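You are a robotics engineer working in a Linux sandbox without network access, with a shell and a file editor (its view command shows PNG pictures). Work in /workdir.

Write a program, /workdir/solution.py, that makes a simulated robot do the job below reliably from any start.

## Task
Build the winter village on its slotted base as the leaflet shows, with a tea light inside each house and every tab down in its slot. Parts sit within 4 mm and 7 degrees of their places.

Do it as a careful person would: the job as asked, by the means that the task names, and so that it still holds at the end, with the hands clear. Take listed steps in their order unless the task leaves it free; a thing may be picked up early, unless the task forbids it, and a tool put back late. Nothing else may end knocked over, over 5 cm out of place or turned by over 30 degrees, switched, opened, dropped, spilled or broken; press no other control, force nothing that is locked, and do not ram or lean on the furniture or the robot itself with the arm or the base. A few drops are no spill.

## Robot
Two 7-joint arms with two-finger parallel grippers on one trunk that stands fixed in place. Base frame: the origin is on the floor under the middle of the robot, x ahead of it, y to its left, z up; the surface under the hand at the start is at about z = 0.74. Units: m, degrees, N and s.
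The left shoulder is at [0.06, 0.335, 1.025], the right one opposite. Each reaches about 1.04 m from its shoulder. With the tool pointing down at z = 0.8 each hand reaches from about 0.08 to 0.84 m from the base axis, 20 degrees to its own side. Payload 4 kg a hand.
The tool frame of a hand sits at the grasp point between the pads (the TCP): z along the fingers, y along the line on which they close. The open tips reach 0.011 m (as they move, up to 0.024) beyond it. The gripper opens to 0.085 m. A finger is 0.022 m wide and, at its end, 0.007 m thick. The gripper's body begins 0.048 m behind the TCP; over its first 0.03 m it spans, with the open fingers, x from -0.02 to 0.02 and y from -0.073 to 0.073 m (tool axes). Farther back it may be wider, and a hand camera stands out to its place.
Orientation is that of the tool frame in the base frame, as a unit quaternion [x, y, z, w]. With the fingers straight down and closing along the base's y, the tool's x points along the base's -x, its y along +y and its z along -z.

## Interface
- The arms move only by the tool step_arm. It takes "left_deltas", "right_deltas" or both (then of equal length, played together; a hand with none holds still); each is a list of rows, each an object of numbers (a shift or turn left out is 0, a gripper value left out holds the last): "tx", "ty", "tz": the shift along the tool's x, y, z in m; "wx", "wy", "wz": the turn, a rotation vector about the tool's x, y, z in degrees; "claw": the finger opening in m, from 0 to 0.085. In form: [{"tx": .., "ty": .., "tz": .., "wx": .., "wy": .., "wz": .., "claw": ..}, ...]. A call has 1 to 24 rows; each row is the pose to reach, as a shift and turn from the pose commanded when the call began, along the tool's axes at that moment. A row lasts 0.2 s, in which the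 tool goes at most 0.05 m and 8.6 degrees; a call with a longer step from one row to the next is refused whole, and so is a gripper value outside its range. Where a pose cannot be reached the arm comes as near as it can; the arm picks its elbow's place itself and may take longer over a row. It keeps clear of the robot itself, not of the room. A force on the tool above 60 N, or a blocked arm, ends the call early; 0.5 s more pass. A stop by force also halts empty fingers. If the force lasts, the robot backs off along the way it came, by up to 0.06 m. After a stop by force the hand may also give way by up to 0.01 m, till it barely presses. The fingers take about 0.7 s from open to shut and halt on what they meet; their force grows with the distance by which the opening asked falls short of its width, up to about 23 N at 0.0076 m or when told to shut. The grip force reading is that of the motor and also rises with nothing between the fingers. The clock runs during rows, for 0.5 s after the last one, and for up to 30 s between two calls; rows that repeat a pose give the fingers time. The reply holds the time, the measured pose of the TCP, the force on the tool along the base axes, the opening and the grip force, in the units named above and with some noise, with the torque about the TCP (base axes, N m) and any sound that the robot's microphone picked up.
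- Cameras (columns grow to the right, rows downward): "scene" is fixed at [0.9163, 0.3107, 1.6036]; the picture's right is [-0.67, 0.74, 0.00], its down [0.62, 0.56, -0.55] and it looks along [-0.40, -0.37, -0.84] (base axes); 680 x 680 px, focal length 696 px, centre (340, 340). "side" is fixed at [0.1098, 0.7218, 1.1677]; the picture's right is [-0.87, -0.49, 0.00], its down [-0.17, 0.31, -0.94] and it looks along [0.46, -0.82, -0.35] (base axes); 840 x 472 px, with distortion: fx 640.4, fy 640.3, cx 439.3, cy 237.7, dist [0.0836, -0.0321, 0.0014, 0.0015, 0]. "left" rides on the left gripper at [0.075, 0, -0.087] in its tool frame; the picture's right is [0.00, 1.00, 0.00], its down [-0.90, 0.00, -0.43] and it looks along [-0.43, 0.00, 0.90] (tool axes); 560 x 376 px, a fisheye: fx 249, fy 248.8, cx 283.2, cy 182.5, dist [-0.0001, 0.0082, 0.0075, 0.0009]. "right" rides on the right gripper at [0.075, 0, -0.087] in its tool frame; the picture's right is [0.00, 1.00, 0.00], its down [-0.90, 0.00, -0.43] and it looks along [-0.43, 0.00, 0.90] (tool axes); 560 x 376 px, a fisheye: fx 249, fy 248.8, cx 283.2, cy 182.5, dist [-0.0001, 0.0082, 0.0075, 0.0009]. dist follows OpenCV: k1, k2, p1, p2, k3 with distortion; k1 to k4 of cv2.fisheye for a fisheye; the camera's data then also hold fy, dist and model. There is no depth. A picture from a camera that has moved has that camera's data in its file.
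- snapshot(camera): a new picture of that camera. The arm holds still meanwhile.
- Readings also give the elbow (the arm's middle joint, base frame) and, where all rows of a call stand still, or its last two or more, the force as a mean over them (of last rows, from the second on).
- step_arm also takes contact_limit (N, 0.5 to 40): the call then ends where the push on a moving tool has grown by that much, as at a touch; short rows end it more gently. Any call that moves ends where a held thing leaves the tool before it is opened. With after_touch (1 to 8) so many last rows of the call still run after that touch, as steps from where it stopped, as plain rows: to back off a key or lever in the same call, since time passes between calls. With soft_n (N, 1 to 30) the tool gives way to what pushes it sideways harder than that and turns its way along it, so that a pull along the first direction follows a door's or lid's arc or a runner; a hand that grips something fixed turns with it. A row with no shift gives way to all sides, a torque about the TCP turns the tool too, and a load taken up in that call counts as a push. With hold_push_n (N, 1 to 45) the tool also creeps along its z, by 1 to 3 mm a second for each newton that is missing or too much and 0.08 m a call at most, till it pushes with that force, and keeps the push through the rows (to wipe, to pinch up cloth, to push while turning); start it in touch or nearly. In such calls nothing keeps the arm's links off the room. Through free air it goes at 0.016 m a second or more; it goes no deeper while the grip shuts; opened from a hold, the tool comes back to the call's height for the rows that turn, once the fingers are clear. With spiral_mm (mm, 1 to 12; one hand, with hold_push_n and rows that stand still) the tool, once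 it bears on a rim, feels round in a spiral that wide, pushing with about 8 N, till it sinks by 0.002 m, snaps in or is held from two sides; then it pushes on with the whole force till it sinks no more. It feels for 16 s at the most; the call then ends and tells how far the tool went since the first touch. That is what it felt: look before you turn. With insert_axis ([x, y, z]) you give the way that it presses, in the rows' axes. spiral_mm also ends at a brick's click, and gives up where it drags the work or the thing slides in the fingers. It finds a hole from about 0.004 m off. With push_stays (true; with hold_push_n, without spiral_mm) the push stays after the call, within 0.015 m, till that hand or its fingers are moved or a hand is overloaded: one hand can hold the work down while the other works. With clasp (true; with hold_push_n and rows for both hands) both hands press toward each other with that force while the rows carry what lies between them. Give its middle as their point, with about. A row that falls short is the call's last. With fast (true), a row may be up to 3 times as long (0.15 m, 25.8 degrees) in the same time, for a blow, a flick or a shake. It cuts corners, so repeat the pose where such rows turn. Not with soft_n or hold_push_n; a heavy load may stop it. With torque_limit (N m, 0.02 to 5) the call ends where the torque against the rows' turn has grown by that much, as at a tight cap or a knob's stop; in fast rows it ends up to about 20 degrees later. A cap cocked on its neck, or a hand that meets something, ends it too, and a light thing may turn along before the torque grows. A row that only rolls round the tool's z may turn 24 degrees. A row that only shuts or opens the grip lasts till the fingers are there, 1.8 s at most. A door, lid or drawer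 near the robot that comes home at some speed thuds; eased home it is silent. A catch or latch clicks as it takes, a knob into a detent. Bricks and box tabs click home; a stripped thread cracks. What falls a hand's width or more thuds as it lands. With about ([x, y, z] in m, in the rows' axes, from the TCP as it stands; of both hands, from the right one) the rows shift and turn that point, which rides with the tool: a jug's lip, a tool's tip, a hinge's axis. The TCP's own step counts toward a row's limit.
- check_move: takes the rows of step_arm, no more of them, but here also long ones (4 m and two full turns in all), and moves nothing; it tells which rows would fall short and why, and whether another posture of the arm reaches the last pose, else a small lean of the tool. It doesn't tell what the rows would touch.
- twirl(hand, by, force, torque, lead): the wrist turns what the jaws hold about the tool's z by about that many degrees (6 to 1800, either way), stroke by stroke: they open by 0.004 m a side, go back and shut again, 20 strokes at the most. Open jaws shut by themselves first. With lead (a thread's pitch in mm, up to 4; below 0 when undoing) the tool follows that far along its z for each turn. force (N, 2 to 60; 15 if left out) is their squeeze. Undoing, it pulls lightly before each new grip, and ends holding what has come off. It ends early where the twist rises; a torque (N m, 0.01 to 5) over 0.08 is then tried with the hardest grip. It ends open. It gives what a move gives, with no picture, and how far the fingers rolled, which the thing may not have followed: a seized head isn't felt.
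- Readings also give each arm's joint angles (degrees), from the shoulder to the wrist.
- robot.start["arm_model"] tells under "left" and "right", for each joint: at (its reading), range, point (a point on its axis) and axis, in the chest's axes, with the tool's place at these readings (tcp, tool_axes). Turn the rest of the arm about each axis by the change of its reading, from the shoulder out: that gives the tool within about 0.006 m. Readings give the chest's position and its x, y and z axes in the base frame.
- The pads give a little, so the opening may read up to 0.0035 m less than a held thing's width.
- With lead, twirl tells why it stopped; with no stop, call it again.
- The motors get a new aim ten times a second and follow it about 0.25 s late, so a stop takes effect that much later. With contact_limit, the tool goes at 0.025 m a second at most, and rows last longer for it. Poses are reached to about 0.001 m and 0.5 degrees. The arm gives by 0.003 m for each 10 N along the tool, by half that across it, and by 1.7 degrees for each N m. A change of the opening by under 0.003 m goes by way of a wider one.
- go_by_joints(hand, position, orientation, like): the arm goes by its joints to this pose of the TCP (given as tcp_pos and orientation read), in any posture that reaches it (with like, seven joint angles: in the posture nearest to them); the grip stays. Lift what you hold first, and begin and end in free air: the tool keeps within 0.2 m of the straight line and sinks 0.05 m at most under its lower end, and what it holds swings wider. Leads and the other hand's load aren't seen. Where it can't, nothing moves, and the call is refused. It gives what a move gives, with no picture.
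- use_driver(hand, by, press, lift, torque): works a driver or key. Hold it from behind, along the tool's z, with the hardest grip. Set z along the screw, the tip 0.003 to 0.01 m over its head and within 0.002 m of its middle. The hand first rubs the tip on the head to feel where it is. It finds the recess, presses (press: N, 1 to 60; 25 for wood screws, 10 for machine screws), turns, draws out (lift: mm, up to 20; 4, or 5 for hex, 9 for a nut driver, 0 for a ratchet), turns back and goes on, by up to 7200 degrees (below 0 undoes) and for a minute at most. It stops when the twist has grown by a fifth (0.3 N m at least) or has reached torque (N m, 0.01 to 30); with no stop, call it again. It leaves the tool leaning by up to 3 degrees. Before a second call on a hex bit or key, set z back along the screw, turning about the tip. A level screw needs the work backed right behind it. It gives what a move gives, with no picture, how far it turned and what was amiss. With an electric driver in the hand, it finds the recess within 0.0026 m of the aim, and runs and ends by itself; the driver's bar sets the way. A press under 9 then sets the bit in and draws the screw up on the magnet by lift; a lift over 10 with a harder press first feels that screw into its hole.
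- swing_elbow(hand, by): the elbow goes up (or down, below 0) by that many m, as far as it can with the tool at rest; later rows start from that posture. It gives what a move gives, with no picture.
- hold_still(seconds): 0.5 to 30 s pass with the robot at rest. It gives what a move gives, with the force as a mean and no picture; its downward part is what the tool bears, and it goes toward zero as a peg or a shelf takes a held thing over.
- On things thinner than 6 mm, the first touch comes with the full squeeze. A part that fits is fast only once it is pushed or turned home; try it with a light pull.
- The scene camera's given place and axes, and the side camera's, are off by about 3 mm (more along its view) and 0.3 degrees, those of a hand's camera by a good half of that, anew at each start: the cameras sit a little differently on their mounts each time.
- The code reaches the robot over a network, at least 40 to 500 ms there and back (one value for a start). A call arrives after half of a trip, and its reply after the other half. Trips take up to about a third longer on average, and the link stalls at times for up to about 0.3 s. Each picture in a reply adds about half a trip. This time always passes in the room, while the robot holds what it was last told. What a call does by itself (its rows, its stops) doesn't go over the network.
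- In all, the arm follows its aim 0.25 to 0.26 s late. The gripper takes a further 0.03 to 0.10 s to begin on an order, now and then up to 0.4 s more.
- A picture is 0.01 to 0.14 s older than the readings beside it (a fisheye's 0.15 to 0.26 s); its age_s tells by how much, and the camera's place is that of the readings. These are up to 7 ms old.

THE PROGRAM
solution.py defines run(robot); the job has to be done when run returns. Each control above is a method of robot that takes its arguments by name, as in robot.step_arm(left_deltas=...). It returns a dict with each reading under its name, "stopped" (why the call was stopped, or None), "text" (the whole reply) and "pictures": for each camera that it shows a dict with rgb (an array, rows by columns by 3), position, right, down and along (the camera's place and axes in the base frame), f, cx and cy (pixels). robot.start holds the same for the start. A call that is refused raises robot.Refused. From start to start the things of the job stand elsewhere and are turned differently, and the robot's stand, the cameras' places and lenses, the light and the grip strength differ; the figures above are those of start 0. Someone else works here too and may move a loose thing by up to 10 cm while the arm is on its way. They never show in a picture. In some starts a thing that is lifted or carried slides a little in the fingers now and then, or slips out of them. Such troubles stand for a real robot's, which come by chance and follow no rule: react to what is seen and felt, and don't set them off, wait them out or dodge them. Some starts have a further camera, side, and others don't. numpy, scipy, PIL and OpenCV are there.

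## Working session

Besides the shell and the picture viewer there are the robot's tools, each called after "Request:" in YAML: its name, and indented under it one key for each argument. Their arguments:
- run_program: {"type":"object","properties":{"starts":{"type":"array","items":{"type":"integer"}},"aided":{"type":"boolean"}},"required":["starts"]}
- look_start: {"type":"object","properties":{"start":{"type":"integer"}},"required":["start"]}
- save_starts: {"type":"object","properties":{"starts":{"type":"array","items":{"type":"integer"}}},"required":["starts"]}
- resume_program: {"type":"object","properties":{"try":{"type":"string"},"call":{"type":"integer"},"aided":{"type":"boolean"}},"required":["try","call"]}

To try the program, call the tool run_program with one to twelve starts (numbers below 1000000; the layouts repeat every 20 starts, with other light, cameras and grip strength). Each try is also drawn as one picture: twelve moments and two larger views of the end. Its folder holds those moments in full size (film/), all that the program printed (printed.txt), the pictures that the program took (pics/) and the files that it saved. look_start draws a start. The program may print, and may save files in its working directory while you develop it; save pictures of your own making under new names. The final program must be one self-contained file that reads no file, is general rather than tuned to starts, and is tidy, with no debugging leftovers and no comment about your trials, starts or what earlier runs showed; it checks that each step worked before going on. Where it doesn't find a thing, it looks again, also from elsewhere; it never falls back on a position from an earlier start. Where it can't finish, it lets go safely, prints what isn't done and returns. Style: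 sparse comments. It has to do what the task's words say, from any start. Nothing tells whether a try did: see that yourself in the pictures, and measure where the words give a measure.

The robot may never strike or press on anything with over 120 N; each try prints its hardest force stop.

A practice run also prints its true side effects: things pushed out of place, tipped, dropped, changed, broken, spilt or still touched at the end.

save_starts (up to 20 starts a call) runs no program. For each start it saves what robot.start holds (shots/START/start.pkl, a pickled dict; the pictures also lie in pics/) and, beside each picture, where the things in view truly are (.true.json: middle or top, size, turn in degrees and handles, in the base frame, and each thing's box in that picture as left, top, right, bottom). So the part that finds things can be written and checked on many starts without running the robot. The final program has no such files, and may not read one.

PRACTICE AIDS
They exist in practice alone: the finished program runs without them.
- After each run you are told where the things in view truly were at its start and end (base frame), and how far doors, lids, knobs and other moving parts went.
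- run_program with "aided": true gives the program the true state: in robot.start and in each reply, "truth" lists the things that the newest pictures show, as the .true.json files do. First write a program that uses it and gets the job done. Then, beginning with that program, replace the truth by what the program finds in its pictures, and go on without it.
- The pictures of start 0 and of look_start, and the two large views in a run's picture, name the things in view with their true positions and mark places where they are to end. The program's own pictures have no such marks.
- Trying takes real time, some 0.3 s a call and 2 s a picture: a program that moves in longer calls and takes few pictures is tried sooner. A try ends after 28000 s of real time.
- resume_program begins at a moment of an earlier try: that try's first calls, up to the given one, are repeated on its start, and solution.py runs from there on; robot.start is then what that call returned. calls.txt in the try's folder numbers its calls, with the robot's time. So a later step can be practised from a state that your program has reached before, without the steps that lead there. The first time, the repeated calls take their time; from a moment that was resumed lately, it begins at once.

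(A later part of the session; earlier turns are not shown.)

```bash
cd /workdir && ls -la . src && cat build.sh && cat src/a_geom.py
```

```text
.:
total 96
drwxr-xr-x  8 agent agent  4096 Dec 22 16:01 .
drwxr-xr-x 22 root  root   4096 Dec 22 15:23 ..
-rw-r--r--  1 agent agent    33 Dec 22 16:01 build.sh
-rw-r--r--  1 agent agent  2757 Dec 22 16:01 cal.pkl
-rw-r--r--  1 agent agent  2330 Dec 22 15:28 camlib.py
-rw-r--r--  1 agent agent  2373 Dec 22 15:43 mot.py
drwxr-xr-x  2 agent agent  4096 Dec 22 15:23 pics
drwxr-xr-x 11 agent agent  4096 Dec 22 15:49 runs
drwxr-xr-x 22 agent agent  4096 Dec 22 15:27 shots
-rw-r--r--  1 agent agent   775 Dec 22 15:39 showparts.py
-rw-r--r--  1 agent agent  1740 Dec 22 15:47 showroof.py
-rw-r--r--  1 agent agent 27172 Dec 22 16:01 solution.py
drwxr-xr-x  2 agent agent  4096 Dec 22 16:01 src
drwxr-xr-x  3 agent agent  4096 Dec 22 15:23 start0
-rw-r--r--  1 agent agent  2064 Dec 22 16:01 t_cal.py
-rw-r--r--  1 agent agent   227 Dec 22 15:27 tr.py
drwxr-xr-x  2 agent agent  4096 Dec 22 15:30 v

src:
total 40
drwxr-xr-x 2 agent agent  4096 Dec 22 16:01 .
drwxr-xr-x 8 agent agent  4096 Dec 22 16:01 ..
-rw-r--r-- 1 agent agent 16773 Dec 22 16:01 a_geom.py
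-rw-r--r-- 1 agent agent 10399 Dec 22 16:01 b_vision.py
cat src/[a-e]_*.py > solution.py
"""Builds the winter village on its slotted base, in the order of the leaflet."""
from functools import lru_cache
from itertools import product

import cv2
import numpy as np
from scipy.optimize import linear_sum_assignment
from scipy.spatial.transform import Rotation

MM = 0.001
UP = np.array([0.0, 0.0, 1.0])


class Trouble(Exception):
    """A step did not work out."""


class Dropped(Trouble):
    """The held part has left the fingers."""


# ---------------------------------------------------------------- poses and shapes

def shift(x=0.0, y=0.0, z=0.0):
    pose = np.eye(4)
    pose[:3, 3] = x, y, z
    return pose


def turn(x=0.0, y=0.0, z=0.0):
    pose = np.eye(4)
    pose[:3, :3] = Rotation.from_rotvec([x, y, z], degrees=True).as_matrix()
    return pose


def twist(steps):
    """Poses from rows of three shifts (mm) and a rotation vector (degrees)."""
    steps = np.array(steps, float)
    poses = np.tile(np.eye(4), steps.shape[:-1] + (1, 1))
    poses[..., :3, :3] = Rotation.from_rotvec(steps[..., 3:], degrees=True).as_matrix()
    poses[..., :3, 3] = steps[..., :3] * MM
    return poses


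def placed_at(pose, position):
    pose = pose.copy()
    pose[:3, 3] = position
    return pose


def inverse(pose):
    return np.linalg.inv(pose)


def apply(pose, points):
    return np.asarray(points) @ pose[:3, :3].T + pose[:3, 3]


def length(vectors):
    return np.linalg.norm(vectors, axis=-1)


def unit(vectors):
    return vectors / (length(vectors)[..., None] + 1e-12)


def rotvec(pose):
    return Rotation.from_matrix(pose[:3, :3]).as_rotvec(degrees=True)


def angle_between(a, b):
    return np.degrees(np.arccos(np.clip(np.dot(a, b), -1, 1)))


def rectangle(width, height, x=0.0, y=0.0):
    return np.array([(-1, -1), (1, -1), (1, 1), (-1, 1)]) * (width / 2, height / 2) + (x, y)


def circle(radius, x=0.0, y=0.0, corners=32):
    angles = np.arange(corners) * 2 * np.pi / corners
    return radius * np.c_[np.cos(angles), np.sin(angles)] + (x, y)


def mirrored(half):
    return np.array(half + [(-x, y) for x, y in half[::-1] if x], float)


def outline_distance(outline, points):
    """Distance of plane points from a polygon, negative inside."""
    sides = np.roll(outline, -1, 0) - outline
    dx, dy = (points[:, None, k] - outline[:, k] for k in (0, 1))
    along = np.clip((dx * sides[:, 0] + dy * sides[:, 1]) / (sides ** 2).sum(1), 0, 1)
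    distance = np.hypot(dx - along * sides[:, 0], dy - along * sides[:, 1]).min(1)
    spans = (dy < 0) != (dy < sides[:, 1])
    left = (sides[:, 0] * dy > sides[:, 1] * dx) == (sides[:, 1] > 0)
    return np.where((spans & left).sum(1) % 2, -distance, distance)


def along_outline(outline, spacing):
    """Points on an anticlockwise polygon, with their outward normals."""
    points, normals = [], []
    for a, b in zip(outline, np.roll(outline, -1, 0)):
        count = max(1, round(length(b - a) / spacing))
        points += [a + (b - a) * (k + 0.5) / count for k in range(count)]
        normals += [unit((b - a)[::-1] * (1, -1))] * count
    return np.array(points), np.array(normals)


def within_outline(outline, spacing, margin):
    low, high = outline.min(0), outline.max(0)
    counts = np.maximum(1, np.round((high - low) / spacing)).astype(int)
    grid = low + (np.array(list(np.ndindex(*counts))) + 0.5) * (high - low) / counts
    return grid[outline_distance(outline, grid) < -margin]


def lifted(points, height):
    return np.c_[points, np.full(len(points), height)]


class Shape:
    """A union of prisms, given in mm, with samples of the edges and faces a camera can see."""

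    def __init__(self, spacing=2.5):
        self.spacing = spacing
        self.prisms = []
        self.skin = np.zeros((0, 3))
        # An edge sample: point, way into its face, that face's normal, the next face's normal.
        self.edges, self.edge_colours = np.zeros((0, 4, 3)), np.zeros(0, int)
        self.faces, self.face_colours = np.zeros((0, 2, 3)), np.zeros(0, int)

    def solid(self, outline, low, high, frame=np.eye(4)):
        self.prisms.append((inverse(frame), outline * MM, np.r_[outline.min(0), low] * MM,
                            np.r_[outline.max(0), high] * MM))
        rim = np.vstack([outline, along_outline(outline, 2 * self.spacing)[0]])
        cap = within_outline(outline, 2 * self.spacing, 0)
        levels = np.linspace(low, high, int((high - low) / (2 * self.spacing)) + 2)
        points = [lifted(rim, z) for z in levels] + [lifted(cap, low), lifted(cap, high)]
        self.skin = np.vstack([self.skin, apply(frame, np.vstack(points) * MM)])
        return self

    def add_edges(self, frame, colour, points, *directions):
        turned = [np.broadcast_to(d, points.shape) @ frame[:3, :3].T for d in directions]
        self.edges = np.vstack([self.edges, np.stack([apply(frame, points * MM), *turned], 1)])
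        self.edge_colours = np.r_[self.edge_colours, np.full(len(points), colour)]

    def add_faces(self, frame, colour, points, normal):
        normals = np.broadcast_to(normal, points.shape) @ frame[:3, :3].T
        self.faces = np.vstack([self.faces, np.stack([apply(frame, points * MM), normals], 1)])
        self.face_colours = np.r_[self.face_colours, np.full(len(points), colour)]

    def paint(self, outline, height, side, colour, frame=np.eye(4), marks=(), contrast=True):
        """A flat face with printed or cut marks; without contrast only its silhouette shows."""
        normal = side * UP
        points, out = along_outline(outline, self.spacing)
        out = lifted(out, 0)
        self.add_edges(frame, colour, lifted(points, height), -out, normal, -normal if contrast else out)
        inner = within_outline(outline, 1.8 * self.spacing, 1)
        for mark, mark_colour in marks:
            points, out = along_outline(mark, min(self.spacing, 2.5))
            self.add_edges(frame, colour, lifted(points, height), lifted(out, 0), normal, -normal)
            inner = inner[outline_distance(mark, inner) > 1]
            if mark_colour is not None:
                self.add_faces(frame, mark_colour, lifted(within_outline(mark, 4.5, 1.9), height), normal)
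        self.add_faces(frame, colour, lifted(inner, height), normal)
        return self

    def dyed(self, outline, low, high, colour, frame=np.eye(4), smooth=False):
        """A prism of one colour all over."""
        self.solid(outline, low, high, frame)
        points, out = along_outline(outline, self.spacing)
        for height, side in ((low, -1), (high, 1)):
            self.paint(outline, height, side, colour, frame, contrast=smooth)
            self.add_edges(frame, colour, lifted(points, height), -side * UP, lifted(out, 0), side * UP)
        for z in np.arange(low + 3, high - 1, 2 * self.spacing):
            self.add_faces(frame, colour, lifted(points[::2], z), lifted(out[::2], 0))
        if not smooth:
            sides = lifted(unit(np.roll(outline, -1, 0) - outline), 0)
            out = np.cross(sides, UP)
            for z in np.arange(low + 3, high - 1, self.spacing):
                self.add_edges(frame, colour, lifted(outline, z), sides, out, np.roll(out, 1, 0))
                self.add_edges(frame, colour, lifted(outline, z), -np.roll(sides, 1, 0), np.roll(out, 1, 0), out)
        return self

    def distance(self, points, limit):
        """Signed distance of points from the shape, capped at limit."""
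        result = np.full(len(points), limit)
        for frame, outline, low, high in self.prisms:
            local = apply(frame, points)
            beyond = np.maximum(low - local, local - high)
            near = beyond.max(1) < limit
            if near.any():
                gaps = np.c_[outline_distance(outline, local[near]), beyond[near, 2]]
                distance = length(np.maximum(gaps, 0)) + np.minimum(gaps.max(1), 0)
                result[near] = np.minimum(result[near], distance)
        return result

    def hides(self, eye, points):
        hidden = np.zeros(len(points), bool)
        for frame, outline, low, high in self.prisms:
            start = apply(frame, eye)
            rays = apply(frame, points) - start + 1e-12
            a, b = (low - start) / rays, (high - start) / rays
            enter, leave = np.maximum(np.minimum(a, b).max(1), 0), np.minimum(np.maximum(a, b).min(1), 0.992)
            through = np.flatnonzero((enter < leave) & ~hidden)
            if len(through):
                steps = np.linspace(enter[through], leave[through], 9, axis=1)
                samples = start + rays[through, None] * steps[..., None]
                hidden[through] = (outline_distance(outline, samples.reshape(-1, 3)) < 0).reshape(-1, 9).any(1)
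        return hidden


class Body:
    def __init__(self, shape, pose=None):
        self.shape, self.pose = shape, pose


def clearance(points, bodies, limit=0.012):
    return min([b.shape.distance(apply(inverse(b.pose), points), limit).min() for b in bodies] + [limit])


# ---------------------------------------------------------------- the kit

WHITE, TEAL, BLUE, GREEN, SAGE, BROWN, WOOD, SLATE, DARK = range(9)
STANDING = turn(x=90)
TAB = 11
BASE_HEIGHT, MAT_HEIGHT, WELL_DEPTH = 18, 8, 4
HOUSES = {"blue": dict(colour=BLUE, at=(22, 52), wall=38, rise=22),
          "teal": dict(colour=TEAL, at=(22, -44), wall=56, rise=26)}
FIRS = {"short": dict(colour=SAGE, at=(12, 122), half=22, height=64),
        "tall": dict(colour=GREEN, at=(20, -120), half=27, height=88)}
FENCE_AT, BEAR_AT = (-46, -62), (-46, 40)
RACKS = [(x, y) for x in (-100, -40, 20, 80) for y in (-320, -220, 220, 320) if (x, abs(y)) != (-100, 320)]


class Kind:
    """A sort of part. Its frame is under its middle; z is up, and y is through a card or along a ridge."""

    def __init__(self, name, form, shape, colour, outline=None):
        self.name, self.form, self.shape, self.colour, self.outline = name, form, shape, colour, outline
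        self.height = shape.skin[:, 2].max()
        self.middle = np.array([0, 0, self.height / 2])


def card(name, colour, half, marks=()):
    outline, shape = mirrored(half), Shape()
    if colour == WHITE:
        shape.dyed(outline, -1.5, 1.5, colour, STANDING)
        for mark, mark_colour in marks:
            shape.face_colours[outline_distance(mark, shape.faces[:, 0, ::2] / MM) < 0] = mark_colour
    else:
        shape.solid(outline, -1.5, 1.5, STANDING)
        for side in (-1, 1):
            shape.paint(outline, 1.5 * side, side, colour, STANDING, marks)
    return Kind(name, "card", shape, colour, outline)


def tab(width):
    return [(width / 2 - 2, 0), (width / 2, 2), (width / 2, TAB)]


def roof(name, colour, rise):
    slope = np.arctan2(rise, 28)
    under = 33.5 * np.tan(slope)
    ridge = under + 2.5 / np.cos(slope)
    across = turn(z=0) @ STANDING
    profile = mirrored([(0, under), (33.5, 0), (33.5 + 2.5 * np.sin(slope), 2.5 * np.cos(slope)), (0, ridge)])
    shape = Shape(3).dyed(profile, -29, 29, WHITE, across)
    shape.solid(rectangle(12, 8, 0, under - 7.5), -19, 19, across)
    shape.spacing = 1.6
    shape.dyed(rectangle(14, 14), ridge - 2, ridge + 17, colour)
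    kind = Kind(name, "roof", shape, WHITE)
    kind.under = under
    return kind


def on_base(x, y, z, yaw):
    return shift(x * MM, y * MM, z * MM) @ turn(z=yaw)


def leaflet_steps():
    """The kind of part and its place on the base, for each move of the leaflet in turn."""
    shape = Shape().dyed(circle(18), 0, 18, WHITE, smooth=True).solid(circle(3.2, corners=8), 18, 32)
    flame = lifted(circle(1, corners=8), 0)
    for z in (21, 24, 27):
        shape.add_faces(np.eye(4), WOOD, flame * 3.3 + z * UP, flame)
    light = Kind("tea light", "light", shape, WHITE)
    light.middle = 9 * MM * UP
    lights, sides, gables, roofs, feet, crowns = [], [], [], [], [], []
    for name, house in HOUSES.items():
        (x, y), colour, eave = house["at"], house["colour"], TAB + house["wall"]
        floors = np.arange(28.5, eave - 10, 23)
        side = card(f"{name} side wall", colour, tab(24) + [(21.5, TAB), (21.5, eave - 1)],
                    [(rectangle(12, 14, u, z), WOOD) for u in (-10, 10) for z in floors])
        gable = card(f"{name} gable wall", colour, tab(34) + [(28, TAB), (28, eave), (0, eave + house["rise"])],
                     [(rectangle(10, 14, u, z), WOOD) for u in (-17, 17) for z in floors]
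                     + [(mirrored([(7, 12), (7, 34.5), (0, 38.5)]), None), (circle(5, 0, eave + 6.5, 12), WOOD)])
        top = roof(f"{name} roof", colour, house["rise"])
        lights.append((light, on_base(x, y, -WELL_DEPTH, 0)))
        sides += [(side, on_base(x, y + d, -TAB, 0)) for d in (-26.5, 26.5)]
        gables += [(gable, on_base(x + d, y, -TAB, 90)) for d in (23.5, -23.5)]
        roofs.append((top, on_base(x, y, house["wall"] + house["rise"] - top.under, 90)))
    for name, fir in FIRS.items():
        tiers = [(u * fir["half"], z * fir["height"]) for u, z in
                 ((1, 0), (0.62, 0.3), (0.86, 0.3), (0.42, 0.56), (0.66, 0.56), (0.25, 0.78), (0.42, 0.78), (0, 1))]
        joint, top = 0.4 * fir["height"], tiers[5][1]
        foot = tiers[:6] + [(3.4, top), (1.7, top - 4), (1.7, joint)]
        crown = [(1.7, joint), (1.7, 4), (3.4, 0)] + tiers
        feet.append((card(f"{name} fir foot", fir["colour"], tab(28) + [(u, z + TAB) for u, z in foot]),
                     on_base(*fir["at"], -TAB, 90)))
        crowns.append((card(f"{name} fir crown", fir["colour"], crown), on_base(*fir["at"], 0, 0)))
    pickets = [(u + du, z) for u in (22, 11) for du, z in ((4, 33), (0, 38), (-4, 33), (-4, 29.5), (-7, 29.5))]
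    fence = card("fence", BROWN, tab(40) + [(26, TAB)] + pickets + [(4, 33), (0, 38)])
    bear = card("bear", WHITE, tab(20) + [(17.5, TAB), (18, 22), (14.5, 32), (13, 37), (11, 39), (13.3, 44),
                                          (12, 52), (13.5, 55), (10, 59), (6, 55)], [(rectangle(30, 5, 0, 34.5), BLUE)])
    figures = [(fence, on_base(*FENCE_AT, -TAB, 90)), (bear, on_base(*BEAR_AT, -TAB, 90))]
    return lights + sides + gables + roofs + feet + crowns + figures


def base_shape():
    cuts = [rectangle(3.4, 40.6, *FENCE_AT), rectangle(3.4, 20.6, *BEAR_AT)]
    cuts += [rectangle(3.4, 28.6, *fir["at"]) for fir in FIRS.values()]
    for x, y in (house["at"] for house in HOUSES.values()):
        cuts.append(circle(18.8, x, y))
        for side in (-1, 1):
            cuts += [rectangle(3.4, 34.6, x + 23.5 * side, y), rectangle(24.6, 3.4, x, y + 26.5 * side)]
    outline = rectangle(140, 300)
    return Shape(6).solid(outline, -BASE_HEIGHT, 0).paint(outline, 0, 1, WHITE, marks=[(c, None) for c in cuts])


def mat_shape():
    """The mat with its racks and the base's corner stops, in the frame of a centred base."""
    outline, top = rectangle(330, 760, -45), -BASE_HEIGHT
    shape = Shape(12).solid(outline, top - MAT_HEIGHT, top).paint(outline, top, 1, SLATE)
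    shape.spacing = 6
    for x, y in RACKS:
        shape.dyed(rectangle(15.4, 66, x, y), top, top + 9, WOOD)
    for sx, sy in product((-1, 1), repeat=2):
        shape.solid(rectangle(12, 30, 77 * sx, 148 * sy), top, top + 8)
        shape.solid(rectangle(30, 12, 68 * sx, 157 * sy), top, top + 8)
    return shape


def table_shape():
    """The table's top and the leaflet's stand behind the base, to keep clear of."""
    top = -BASE_HEIGHT - MAT_HEIGHT
    stand = np.array([(155, top), (360, top), (320, top + 270)], float)
    return Shape(60).solid(rectangle(900, 1800, 190), top - 30, top).solid(stand, -250, 165, turn(z=-8.5) @ STANDING)


# ---------------------------------------------------------------- the gripper

CAMERA = shift(0.075, 0, -0.087) @ turn(y=-25.5) @ turn(z=90)


def tip_reach(opening):
    """How far the finger tips stand beyond the TCP."""
    return np.sqrt(0.0575 ** 2 - (opening / 2 - 0.0057) ** 2) - 0.033


@lru_cache(maxsize=None)
def gripper_shape(opening_mm):
    tip, gap, wide = tip_reach(opening_mm * MM) / MM, opening_mm / 2, opening_mm / 85
    finger = np.array([(0, 0), (0, -38), (15, -38), (15, -9), (7.2, -5), (7.2, 0)]) + (gap, tip)
    knuckle = np.array([(0, -38), (0, -52), (33, -56), (31, -46), (15, -36)]) + (gap, tip)
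    links = np.array([(gap, tip - 52), (5, -80), (66 + 6 * wide, -78 - 14 * wide),
                      (64 + 8 * wide, -60 - 22 * wide), (gap + 33, tip - 52)])
    shape = Shape(2)
    for yaw in (-90, 90):
        frame = turn(z=yaw) @ STANDING
        for outline, half, shape.spacing in ((finger, 11, 2), (knuckle, 14, 3), (links, 19.5, 4)):
            shape.solid(outline, -half, half, frame)
    shape.solid(rectangle(40, 76), -78, -62)
    shape.spacing = 7
    shape.solid(circle(46, corners=16), -310, -78)
    return shape.solid(rectangle(60, 40, 72), -125, -84).solid(rectangle(50, 96, 62), -190, -145)
```

```bash
cd /workdir && cat src/b_vision.py && cat t_cal.py && cat mot.py && cat camlib.py tr.py
```

```text
# ---------------------------------------------------------------- seeing

# Mean and spread of log(red/green), log(blue/green) and log(green/white) for each colour.
PALETTE = np.array([
    [0.00, -0.02, -0.15, 0.045, 0.06, 0.35],
    [-0.90, -0.04, -0.50, 0.22, 0.06, 0.35],
    [-1.15, 0.30, -0.95, 0.40, 0.10, 0.40],
    [-0.75, -0.18, -0.95, 0.22, 0.07, 0.35],
    [-0.30, -0.06, -0.35, 0.07, 0.045, 0.30],
    [0.30, -0.42, -0.85, 0.08, 0.14, 0.40],
    [0.14, -0.35, -0.25, 0.06, 0.17, 0.40],
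    [-0.19, 0.01, -0.90, 0.06, 0.045, 0.25],
    [0.00, 0.00, -2.10, 0.15, 0.20, 0.50]], np.float32)


class View:
    """A picture with its camera."""

    def __init__(self, picture, mount=np.eye(4), opening=None):
        self.rgb = np.asarray(picture["rgb"], np.float32)
        self.given = shift(*picture["position"])
        axes = np.array([picture["right"], picture["down"], picture["along"]]).T
        self.given[:3, :3] = Rotation.from_matrix(axes).as_matrix()
        self.pose = self.given @ mount
        self.focal = np.array([picture["f"], picture.get("fy", picture["f"])])
        self.centre = np.array([picture["cx"], picture["cy"]]) - 0.5
        self.fisheye = picture.get("model") == "fisheye"
        self.lens = np.asarray(picture.get("dist", np.zeros(5)))
        self.free = np.zeros(self.rgb.shape[:2], np.uint8)
        self.free[3:-3, 3:-3] = 1
        if opening is not None:
            self.mask_gripper(opening)
        self.colours = self.slopes = None

    @property
    def eye(self):
        return self.pose[:3, 3]

    def project(self, points, pose=None):
        pose = self.pose if pose is None else pose
        local = (points - pose[:3, 3]) @ pose[:3, :3]
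        radius, k = np.hypot(local[..., 0], local[..., 1]) + 1e-12, self.lens
        if self.fisheye:
            angle = np.arctan2(radius, local[..., 2])
            square = angle * angle
            image = angle * (1 + square * (k[0] + square * (k[1] + square * (k[2] + square * k[3]))))
        else:
            image = np.minimum(radius / np.maximum(local[..., 2], 1e-6), 1.5)
            image = image * (1 + k[0] * image ** 2 + k[1] * image ** 4)
        return local[..., :2] * (image / radius)[..., None] * self.focal + self.centre

    def mask_gripper(self, opening):
        rows, columns = np.indices(self.free.shape)
        self.free[np.hypot(columns - self.centre[0], rows - self.centre[1]) > 1.09 * self.focal[0]] = 0
        tool = self.given @ inverse(CAMERA)
        for frame, outline, low, high in gripper_shape(round(opening / MM)).prisms[:7]:
            corners = np.vstack([lifted(outline, low[2]), lifted(outline, high[2])])
            pixels = self.project(apply(tool @ inverse(frame), corners))
            cv2.fillConvexPoly(self.free, cv2.convexHull(np.round(pixels).astype(np.int32)), 0)
        self.free = cv2.erode(self.free, np.ones((7, 7), np.uint8))

    def develop(self, white):
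        """Sorts the pixels by colour and finds the edges, given what white looks like here."""
        image = self.rgb / np.float32(white)
        smooth = cv2.GaussianBlur(image, (0, 0), 0.7)
        logs = np.log(smooth + 0.01)
        features = np.dstack([logs[..., 0] - logs[..., 1], logs[..., 2] - logs[..., 1], logs[..., 1]])
        likely = np.dstack([(1 + (((features - row[:3]) / row[3:]) ** 2).sum(-1) / 8) ** -5.5 for row in PALETTE])
        self.colours = likely / (likely.sum(-1, keepdims=True) + 0.003)
        self.tones = np.sqrt(smooth + 0.02)
        dx, dy = (cv2.Sobel(self.tones, cv2.CV_32F, *order, scale=1 / 8) for order in ((1, 0), (0, 1)))
        strength = (dx * dx + dy * dy).sum(-1)
        # Twice the edge's angle, so that both of its polarities count alike.
        slopes = np.dstack([(dx * dx - dy * dy).sum(-1), 2 * (dx * dy).sum(-1)])
        self.slopes = slopes / (cv2.dilate(strength, np.ones((3, 3), np.uint8)) + 0.015 ** 2)[..., None]
        return self

    def cell(self, pixels):
        height, width = self.free.shape
        return (np.clip(pixels[..., 1] + 0.5, 0, height - 1).astype(int),
                np.clip(pixels[..., 0] + 0.5, 0, width - 1).astype(int))

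    def sees(self, points, bodies):
        seen = self.free[self.cell(self.project(points))] > 0
        for body in bodies:
            back = inverse(body.pose)
            seen[seen] = ~body.shape.hides(apply(back, self.eye), apply(back, points[seen]))
        return seen

    def facing(self, poses, points, normals):
        eyes = np.einsum("nij,ni->nj", poses[:, :3, :3], self.eye - poses[:, :3, 3])
        return (eyes @ normals.T - (points * normals).sum(1)) / length(eyes)[:, None]

    def pixels(self, poses, points):
        return self.project(points @ poses[:, :3, :3].transpose(0, 2, 1) + poses[:, None, :3, 3])

    def edge_pixels(self, poses, edges):
        """Where edge samples fall, their outward normals in the picture, and which face the camera."""
        points, inward, own, other = edges.transpose(1, 0, 2)
        shown = (self.facing(poses, points, own) > 0.06) & (self.facing(poses, points, other) < 0.06)
        pixels = self.pixels(poses, points)
        along = unit(self.pixels(poses, points + np.cross(inward, own) * MM) - pixels)
        return pixels, along[..., ::-1] * (-1, 1), shown

    def match(self, shape, pose, others, reach):
        """Finds each visible edge sample in the picture, up to reach pixels across its edge."""
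        pixels, normals, shown = (a[0] for a in self.edge_pixels(pose[None], shape.edges))
        shown[shown] = self.sees(apply(pose, shape.edges[shown, 0]), others + [Body(shape, pose)])
        pixels, normals, colours = pixels[shown], normals[shown], shape.edge_colours[shown]
        if not shown.any():
            return np.zeros((0, 3)), pixels, normals, np.zeros(0)
        offsets = np.arange(-reach - 2, reach + 2.1, 0.5)
        line = (pixels[:, None] + normals[:, None] * offsets[:, None]).astype(np.float32)
        profile = cv2.remap(self.tones, line, None, cv2.INTER_CUBIC) ** 2
        step = length(profile[:, 5:-3] - profile[:, 3:-5])
        own = self.colours[(*self.cell(line), colours[:, None])]
        merit = np.sqrt(step) * (0.1 + own[:, :-8]) * (1 - 0.6 * own[:, 8:])
        merit *= np.exp(-0.5 * (offsets[4:-4] / reach) ** 2) * self.free[self.cell(line[:, 4:-4])]
        peak = (step[:, 1:-1] >= step[:, :-2]) & (step[:, 1:-1] > step[:, 2:])
        merit = merit[:, 1:-1] * peak
        rows, best = np.arange(len(pixels)), merit.argmax(1)
        before, top, after = (step[rows, best + k] for k in range(3))
        offset = offsets[best + 5] + 0.25 * (before - after) / np.minimum(before - 2 * top + after, -1e-9)
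        weight = np.minimum(merit[rows, best] / 0.15, 1) * (top > 0.012)
        good = weight > 0.1
        return (shape.edges[shown, 0][good], (pixels + normals * offset[:, None])[good], normals[good], weight[good])


def likeness(shape, poses, views, others=None, every=1):
    """How well the pictures bear out each pose, from 0 to 1; others may hide parts of the first pose."""
    faces, colours, edges = shape.faces[::every], shape.face_colours[::every], shape.edges[::every]
    totals = np.zeros((4, len(poses)))
    for view in views:
        cells = view.cell(view.pixels(poses, faces[:, 0]))
        weight = np.clip(view.facing(poses, faces[:, 0], faces[:, 1]) * 2 - 0.1, 0, 1) * view.free[cells]
        pixels, normals, shown = view.edge_pixels(poses, edges)
        shown = shown * view.free[view.cell(pixels)]
        if others is not None:
            bodies = others + [Body(shape, poses[0])]
            for flags, points in ((weight[0], faces[:, 0]), (shown[0], edges[:, 0])):
                flags[flags > 0] *= view.sees(apply(poses[0], points[flags > 0]), bodies)
        slopes = view.slopes[view.cell(pixels)]
        nx, ny = normals[..., 0], normals[..., 1]
        aligned = np.maximum(slopes[..., 0] * (nx * nx - ny * ny) + slopes[..., 1] * 2 * nx * ny, 0)
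        totals += [(view.colours[(*cells, colours)] * weight).sum(1), weight.sum(1),
                   (aligned * shown).sum(1), shown.sum(1)]
    return np.sqrt(totals[0] / (totals[1] + 3 / every) * (0.05 + totals[2] / (totals[3] + 6 / every)))


def solve(errors, weights, start, spread):
    """Robust least squares on pixel errors, with each unknown held to zero by its spread."""
    x, spread = start.copy(), np.asarray(spread, float)
    for scale in (2.0, 1.0, 0.6, 0.6):
        error = errors(x)
        slope = np.stack([(errors(x + step) - error) / 0.01 for step in np.eye(len(x)) * 0.01], 1)
        weighted = slope.T * (weights / (1 + (error / scale) ** 2))
        x -= np.linalg.solve(weighted @ slope + np.diag(spread ** -2), weighted @ error + x / spread ** 2)
    return x


def refine(shape, pose, views, others, spread, pivot=np.eye(4), reaches=(5, 3, 2)):
    """Moves a pose onto the edges in the pictures; spread (mm, degrees) is its freedom about pivot."""
    x, before, after = np.zeros(6), pose @ pivot, inverse(pivot)
    for reach in reaches:
        found = [view.match(shape, before @ twist(x) @ after, others, reach) for view in views]

        def errors(x):
            moved = before @ twist(x) @ after
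            return np.concatenate([((view.project(apply(moved, points)) - pixels) * normals).sum(1)
                                   for view, (points, pixels, normals, _) in zip(views, found)])
        x = solve(errors, np.concatenate([f[3] for f in found]), x, spread)
    return before @ twist(x) @ after


def calibrate(base, views):
    """Finds the base's pose together with how a hand's camera sits on its mount."""
    x = np.zeros(12)
    for reach in (10, 5, 2.5, 2):
        for view in views:
            view.pose = view.given @ twist(x[6:])
        found = [view.match(base.shape, base.pose @ twist(x[:6]), [], reach) for view in views]

        def errors(x):
            pose, mount = base.pose @ twist(x[:6]), twist(x[6:])
            return np.concatenate([((view.project(apply(pose, points), view.given @ mount) - pixels) * normals).sum(1)
                                   for view, (points, pixels, normals, _) in zip(views, found)])
        x = solve(errors, np.concatenate([f[3] for f in found]), x, [9, 9, 5, 0.01, 0.01, 3, 2, 2, 2, 0.3, 0.3, 0.3])
    for view in views:
        view.pose = view.given @ twist(x[6:])
    return base.pose @ twist(x[:6]), twist(x[6:])
from solution import *
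import pickle,time,sys
np.set_printoptions(precision=2,suppress=True,linewidth=200)
B=base_shape()
def white(v,pose):
    P=apply(pose,B.faces[:,0]);P=P[v.sees(P,[])]
    return np.median(v.rgb[v.cell(v.project(P))],0)
if __name__=='__main__':
  CAL={};RES=[]
  for s in (2,5,8,13):
    D=pickle.load(open(f'runs/007_start{s}/data.pkl','rb'))
    for h in ('left','right'):
      for mode in ('cam','read'):
        ds=[d for d in D if d['hand']==h and d['tag']=='cal']
        K=shift(*(ds[0]['K']+[0,0,0.766]))
        vs=[View(d['pic'],opening=0.085) for d in ds]
        for v,d in zip(vs,ds):
            v.develop(white(v,K))
            if mode=='read':
                tool=v.given@inverse(CAMERA);v.given[:3,3]+=np.array(d['r'][h+'_tcp_pos'])-tool[:3,3]
        t=time.time();pose,m=calibrate(Body(B,K),vs)
        per=[(inverse(pose)@refine(B,pose,[v],[],[5,5,5,.01,.01,1]))[:3,3]*1e3 for v in vs]
        print(s,h,mode,(pose-K)[:3,3]*1e3,rotvec(pose)[2].round(2),m[:3,3]*1e3,rotvec(m),'scatter',np.std(per,0),likeness(B,pose[None],vs,[]),round(time.time()-t,1))
        if mode=='cam':
            CAL[s,h]=(pose,m)
            for v in vs[:5]:
                p=refine(B,pose,[v],[],[5,5,5,.1,.1,1]);pts,px,n,w=v.match(B,p,[],2.5)
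                J=np.stack([((v.project(apply(p,pts+e))-v.project(apply(p,pts)))*n).sum(1) for e in np.eye(3)[:2]*MM],1)
                RES.append(np.c_[pts[:,:2]/MM,J,((px-v.project(apply(p,pts)))*n).sum(1)])
  pickle.dump(CAL,open('cal.pkl','wb'))
  R=np.vstack(RES);R=R[abs(R[:,4])<1.5]
  cuts=[('fence',-46,-62,2,21),('bear',-46,40,2,11),('sf',12,122,2,15),('tf',20,-120,2,15)]+[(n,22+dx,y+dy,a,b) for n,y in(('b',52),('t',-44)) for dx,dy,a,b in((23.5,0,2,18),(-23.5,0,2,18),(0,26.5,13,2),(0,-26.5,13,2),(0,0,19.5,19.5))]
  for n,x,y,a,b in cuts+[('rim',0,0,0,0)]:
    k=(abs(R[:,0]-x)<a)&(abs(R[:,1]-y)<b) if a else (abs(R[:,0])>69.9)|(abs(R[:,1])>149.9);r=R[k]
    A=np.c_[r[:,2:4],r[:,2]*np.sign(r[:,0]-x),r[:,3]*np.sign(r[:,1]-y)]
    print(n,x,y,np.linalg.lstsq(A,r[:,4],rcond=None)[0])
import numpy as np, cv2, pickle, time
from scipy.spatial.transform import Rotation as Rot
DOWN=np.diag([-1.,1,-1])
def rz(a): return Rot.from_euler('z',a,degrees=True).as_matrix()
def ry(a): return Rot.from_euler('y',a,degrees=True).as_matrix()
def rx(a): return Rot.from_euler('x',a,degrees=True).as_matrix()
class Arm:
    def __init__(s,robot,n):
        s.robot=robot;s.n=n;s.read(robot.start);s.p=s.mp.copy();s.R=s.mR.copy()
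    def read(s,r):
        s.r=r;s.mp=np.array(r[s.n+'_tcp_pos']);s.mR=Rot.from_quat(r[s.n+'_orientation']).as_matrix()
        s.F=np.array(r[s.n+'_contact_force']);s.op=r[s.n+'_opening'];s.q=r[s.n+'_joint angles']
    def rows(s,poses,claw=None):
        out=[]
        for p,R in poses:
            t=s.R.T@(p-s.p);w=Rot.from_matrix(s.R.T@R).as_rotvec(degrees=True)
            d=dict(zip(('tx','ty','tz','wx','wy','wz'),map(float,(*t,*w))))
            if claw is not None:d['claw']=claw
            out.append(d)
        return out
    def go(s,p=None,R=None,claw=None,step=0.04,hold=0,**kw):
        p=s.p if p is None else np.array(p,float);R=s.R if R is None else R
        w=Rot.from_matrix(s.R.T@R).as_rotvec(degrees=True)
        n=int(max(1,np.ceil(np.linalg.norm(p-s.p)/step),np.ceil(np.linalg.norm(w)/8)))
        ps=[(s.p+(p-s.p)*k/n,s.R@Rot.from_rotvec(w*k/n,degrees=True).as_matrix()) for k in range(1,n+1)]
        ps+=ps[-1:]*hold
        for i in range(0,len(ps),24):
            c=ps[i:i+24]
            r=s.robot.step_arm(**{s.n+'_deltas':s.rows(c,claw)},**kw);s.read(r)
            if r['stopped']:
                (print('STOP',r['stopped']) if 'as much' not in r['stopped'] else 0);s.p=s.mp.copy();s.R=s.mR.copy();return r
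            s.p,s.R=c[-1]
            if np.linalg.norm(s.mp-s.p)>0.004 or 'hold_push_n' in kw or 'soft_n' in kw:
                print('OFF',s.n,s.mp-s.p,extra(r));s.p=s.mp.copy();s.R=s.mR.copy()
        return r
    def show(s,t=''):
        print(t,s.n,'t',s.r['clock'],'p',s.mp,'err',np.round((s.mp-s.p)*1e3,2),np.round(Rot.from_matrix(s.mR@s.R.T).as_rotvec(degrees=True),2),'F',s.F,'op',s.op,s.r[s.n+'_gripper_force'],'q',s.q)

STD=('stopped','text','clock','tcp_pos','orientation','contact_force','wrist_torque','opening','gripper_force','joint angles','elbow','chest position','chest axes','truth','pictures','z of')
def extra(r): return {k:v for k,v in r.items() if not k.endswith(STD)}
import numpy as np, cv2, json, pickle
class Cam:
    def __init__(s,p):
        s.rgb=p.get('rgb'); s.pos=np.array(p['position'],float)
        M=np.array([p['right'],p['down'],p['along']],float).T
        u,_,vt=np.linalg.svd(M); s.R=u@vt
        s.f=np.array([p['f'],p.get('fy',p['f'])]); s.c=np.array([p['cx'],p['cy']],float)
        s.model=p.get('model'); s.k=np.array(p.get('dist',[0]*5),float)
    def project(s,P):
        q=(np.asarray(P,float)-s.pos)@s.R
        k=s.k
        if s.model=='fisheye':
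            r=np.hypot(q[...,0],q[...,1])+1e-12; t=np.arctan2(r,q[...,2]); t2=t*t
            d=t*(1+t2*(k[0]+t2*(k[1]+t2*(k[2]+t2*k[3]))))
            return q[...,:2]*(d/r)[...,None]*s.f+s.c
        x=q[...,0]/q[...,2]; y=q[...,1]/q[...,2]; r2=x*x+y*y
        g=1+r2*(k[0]+r2*(k[1]+r2*k[4]))
        return np.stack([x*g+2*k[2]*x*y+k[3]*(r2+2*x*x),y*g+k[2]*(r2+2*y*y)+2*k[3]*x*y],-1)*s.f+s.c
    def ray(s,uv):
        uv=np.asarray(uv,float); n=(uv-s.c)/s.f; k=s.k
        if s.model=='fisheye':
            d=np.linalg.norm(n,axis=-1)+1e-12; t=d.copy()
            for _ in range(10):
                t2=t*t; t=d/(1+t2*(k[0]+t2*(k[1]+t2*(k[2]+t2*k[3]))))
            q=np.concatenate([n*(np.sin(t)/d)[...,None],np.cos(t)[...,None]],-1)
        else:
            m=cv2.undistortPoints(n.reshape(-1,1,2),np.eye(3),k).reshape(n.shape)
            q=np.concatenate([m,np.ones(m.shape[:-1]+(1,))],-1); q/=np.linalg.norm(q,axis=-1,keepdims=True)
        return q@s.R.T
    def onz(s,uv,z):
        r=s.ray(uv); return s.pos+r*((z-s.pos[2])/r[...,2])[...,None]
    def rect(s,o,u,v,w,h,res,interp=cv2.INTER_CUBIC):
        a,b=np.meshgrid((np.arange(w))*res,(np.arange(h))*res)
        P=np.array(o)+a[...,None]*np.array(u)+b[...,None]*np.array(v)
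        m=s.project(P).astype(np.float32)
        return cv2.remap(s.rgb,m[...,0],m[...,1],interp)
def tri(cams,uvs):
    A=np.zeros((3,3));b=np.zeros(3)
    for c,uv in zip(cams,uvs):
        r=c.ray(np.array([uv]))[0];M=np.eye(3)-np.outer(r,r);A+=M;b+=M@c.pos
    return np.linalg.solve(A,b)
def start(s): return pickle.load(open(f'shots/{s}/start.pkl','rb'))
def load(path):
    p=json.load(open(path.replace('.png','.json')));p['rgb']=cv2.imread(path)[...,::-1].copy();return Cam(p)
def save(n,im): cv2.imwrite(n,np.ascontiguousarray(im[...,::-1]) if im.ndim==3 else im)
import json,glob,pickle
def truth(s):
    T={}
    for f in sorted(glob.glob(f'shots/{s}/pics/*.true.json')):
        for t in json.load(open(f))['things']:
            t.pop('box',None);T[str(t)]=t
    return list(T.values())
```

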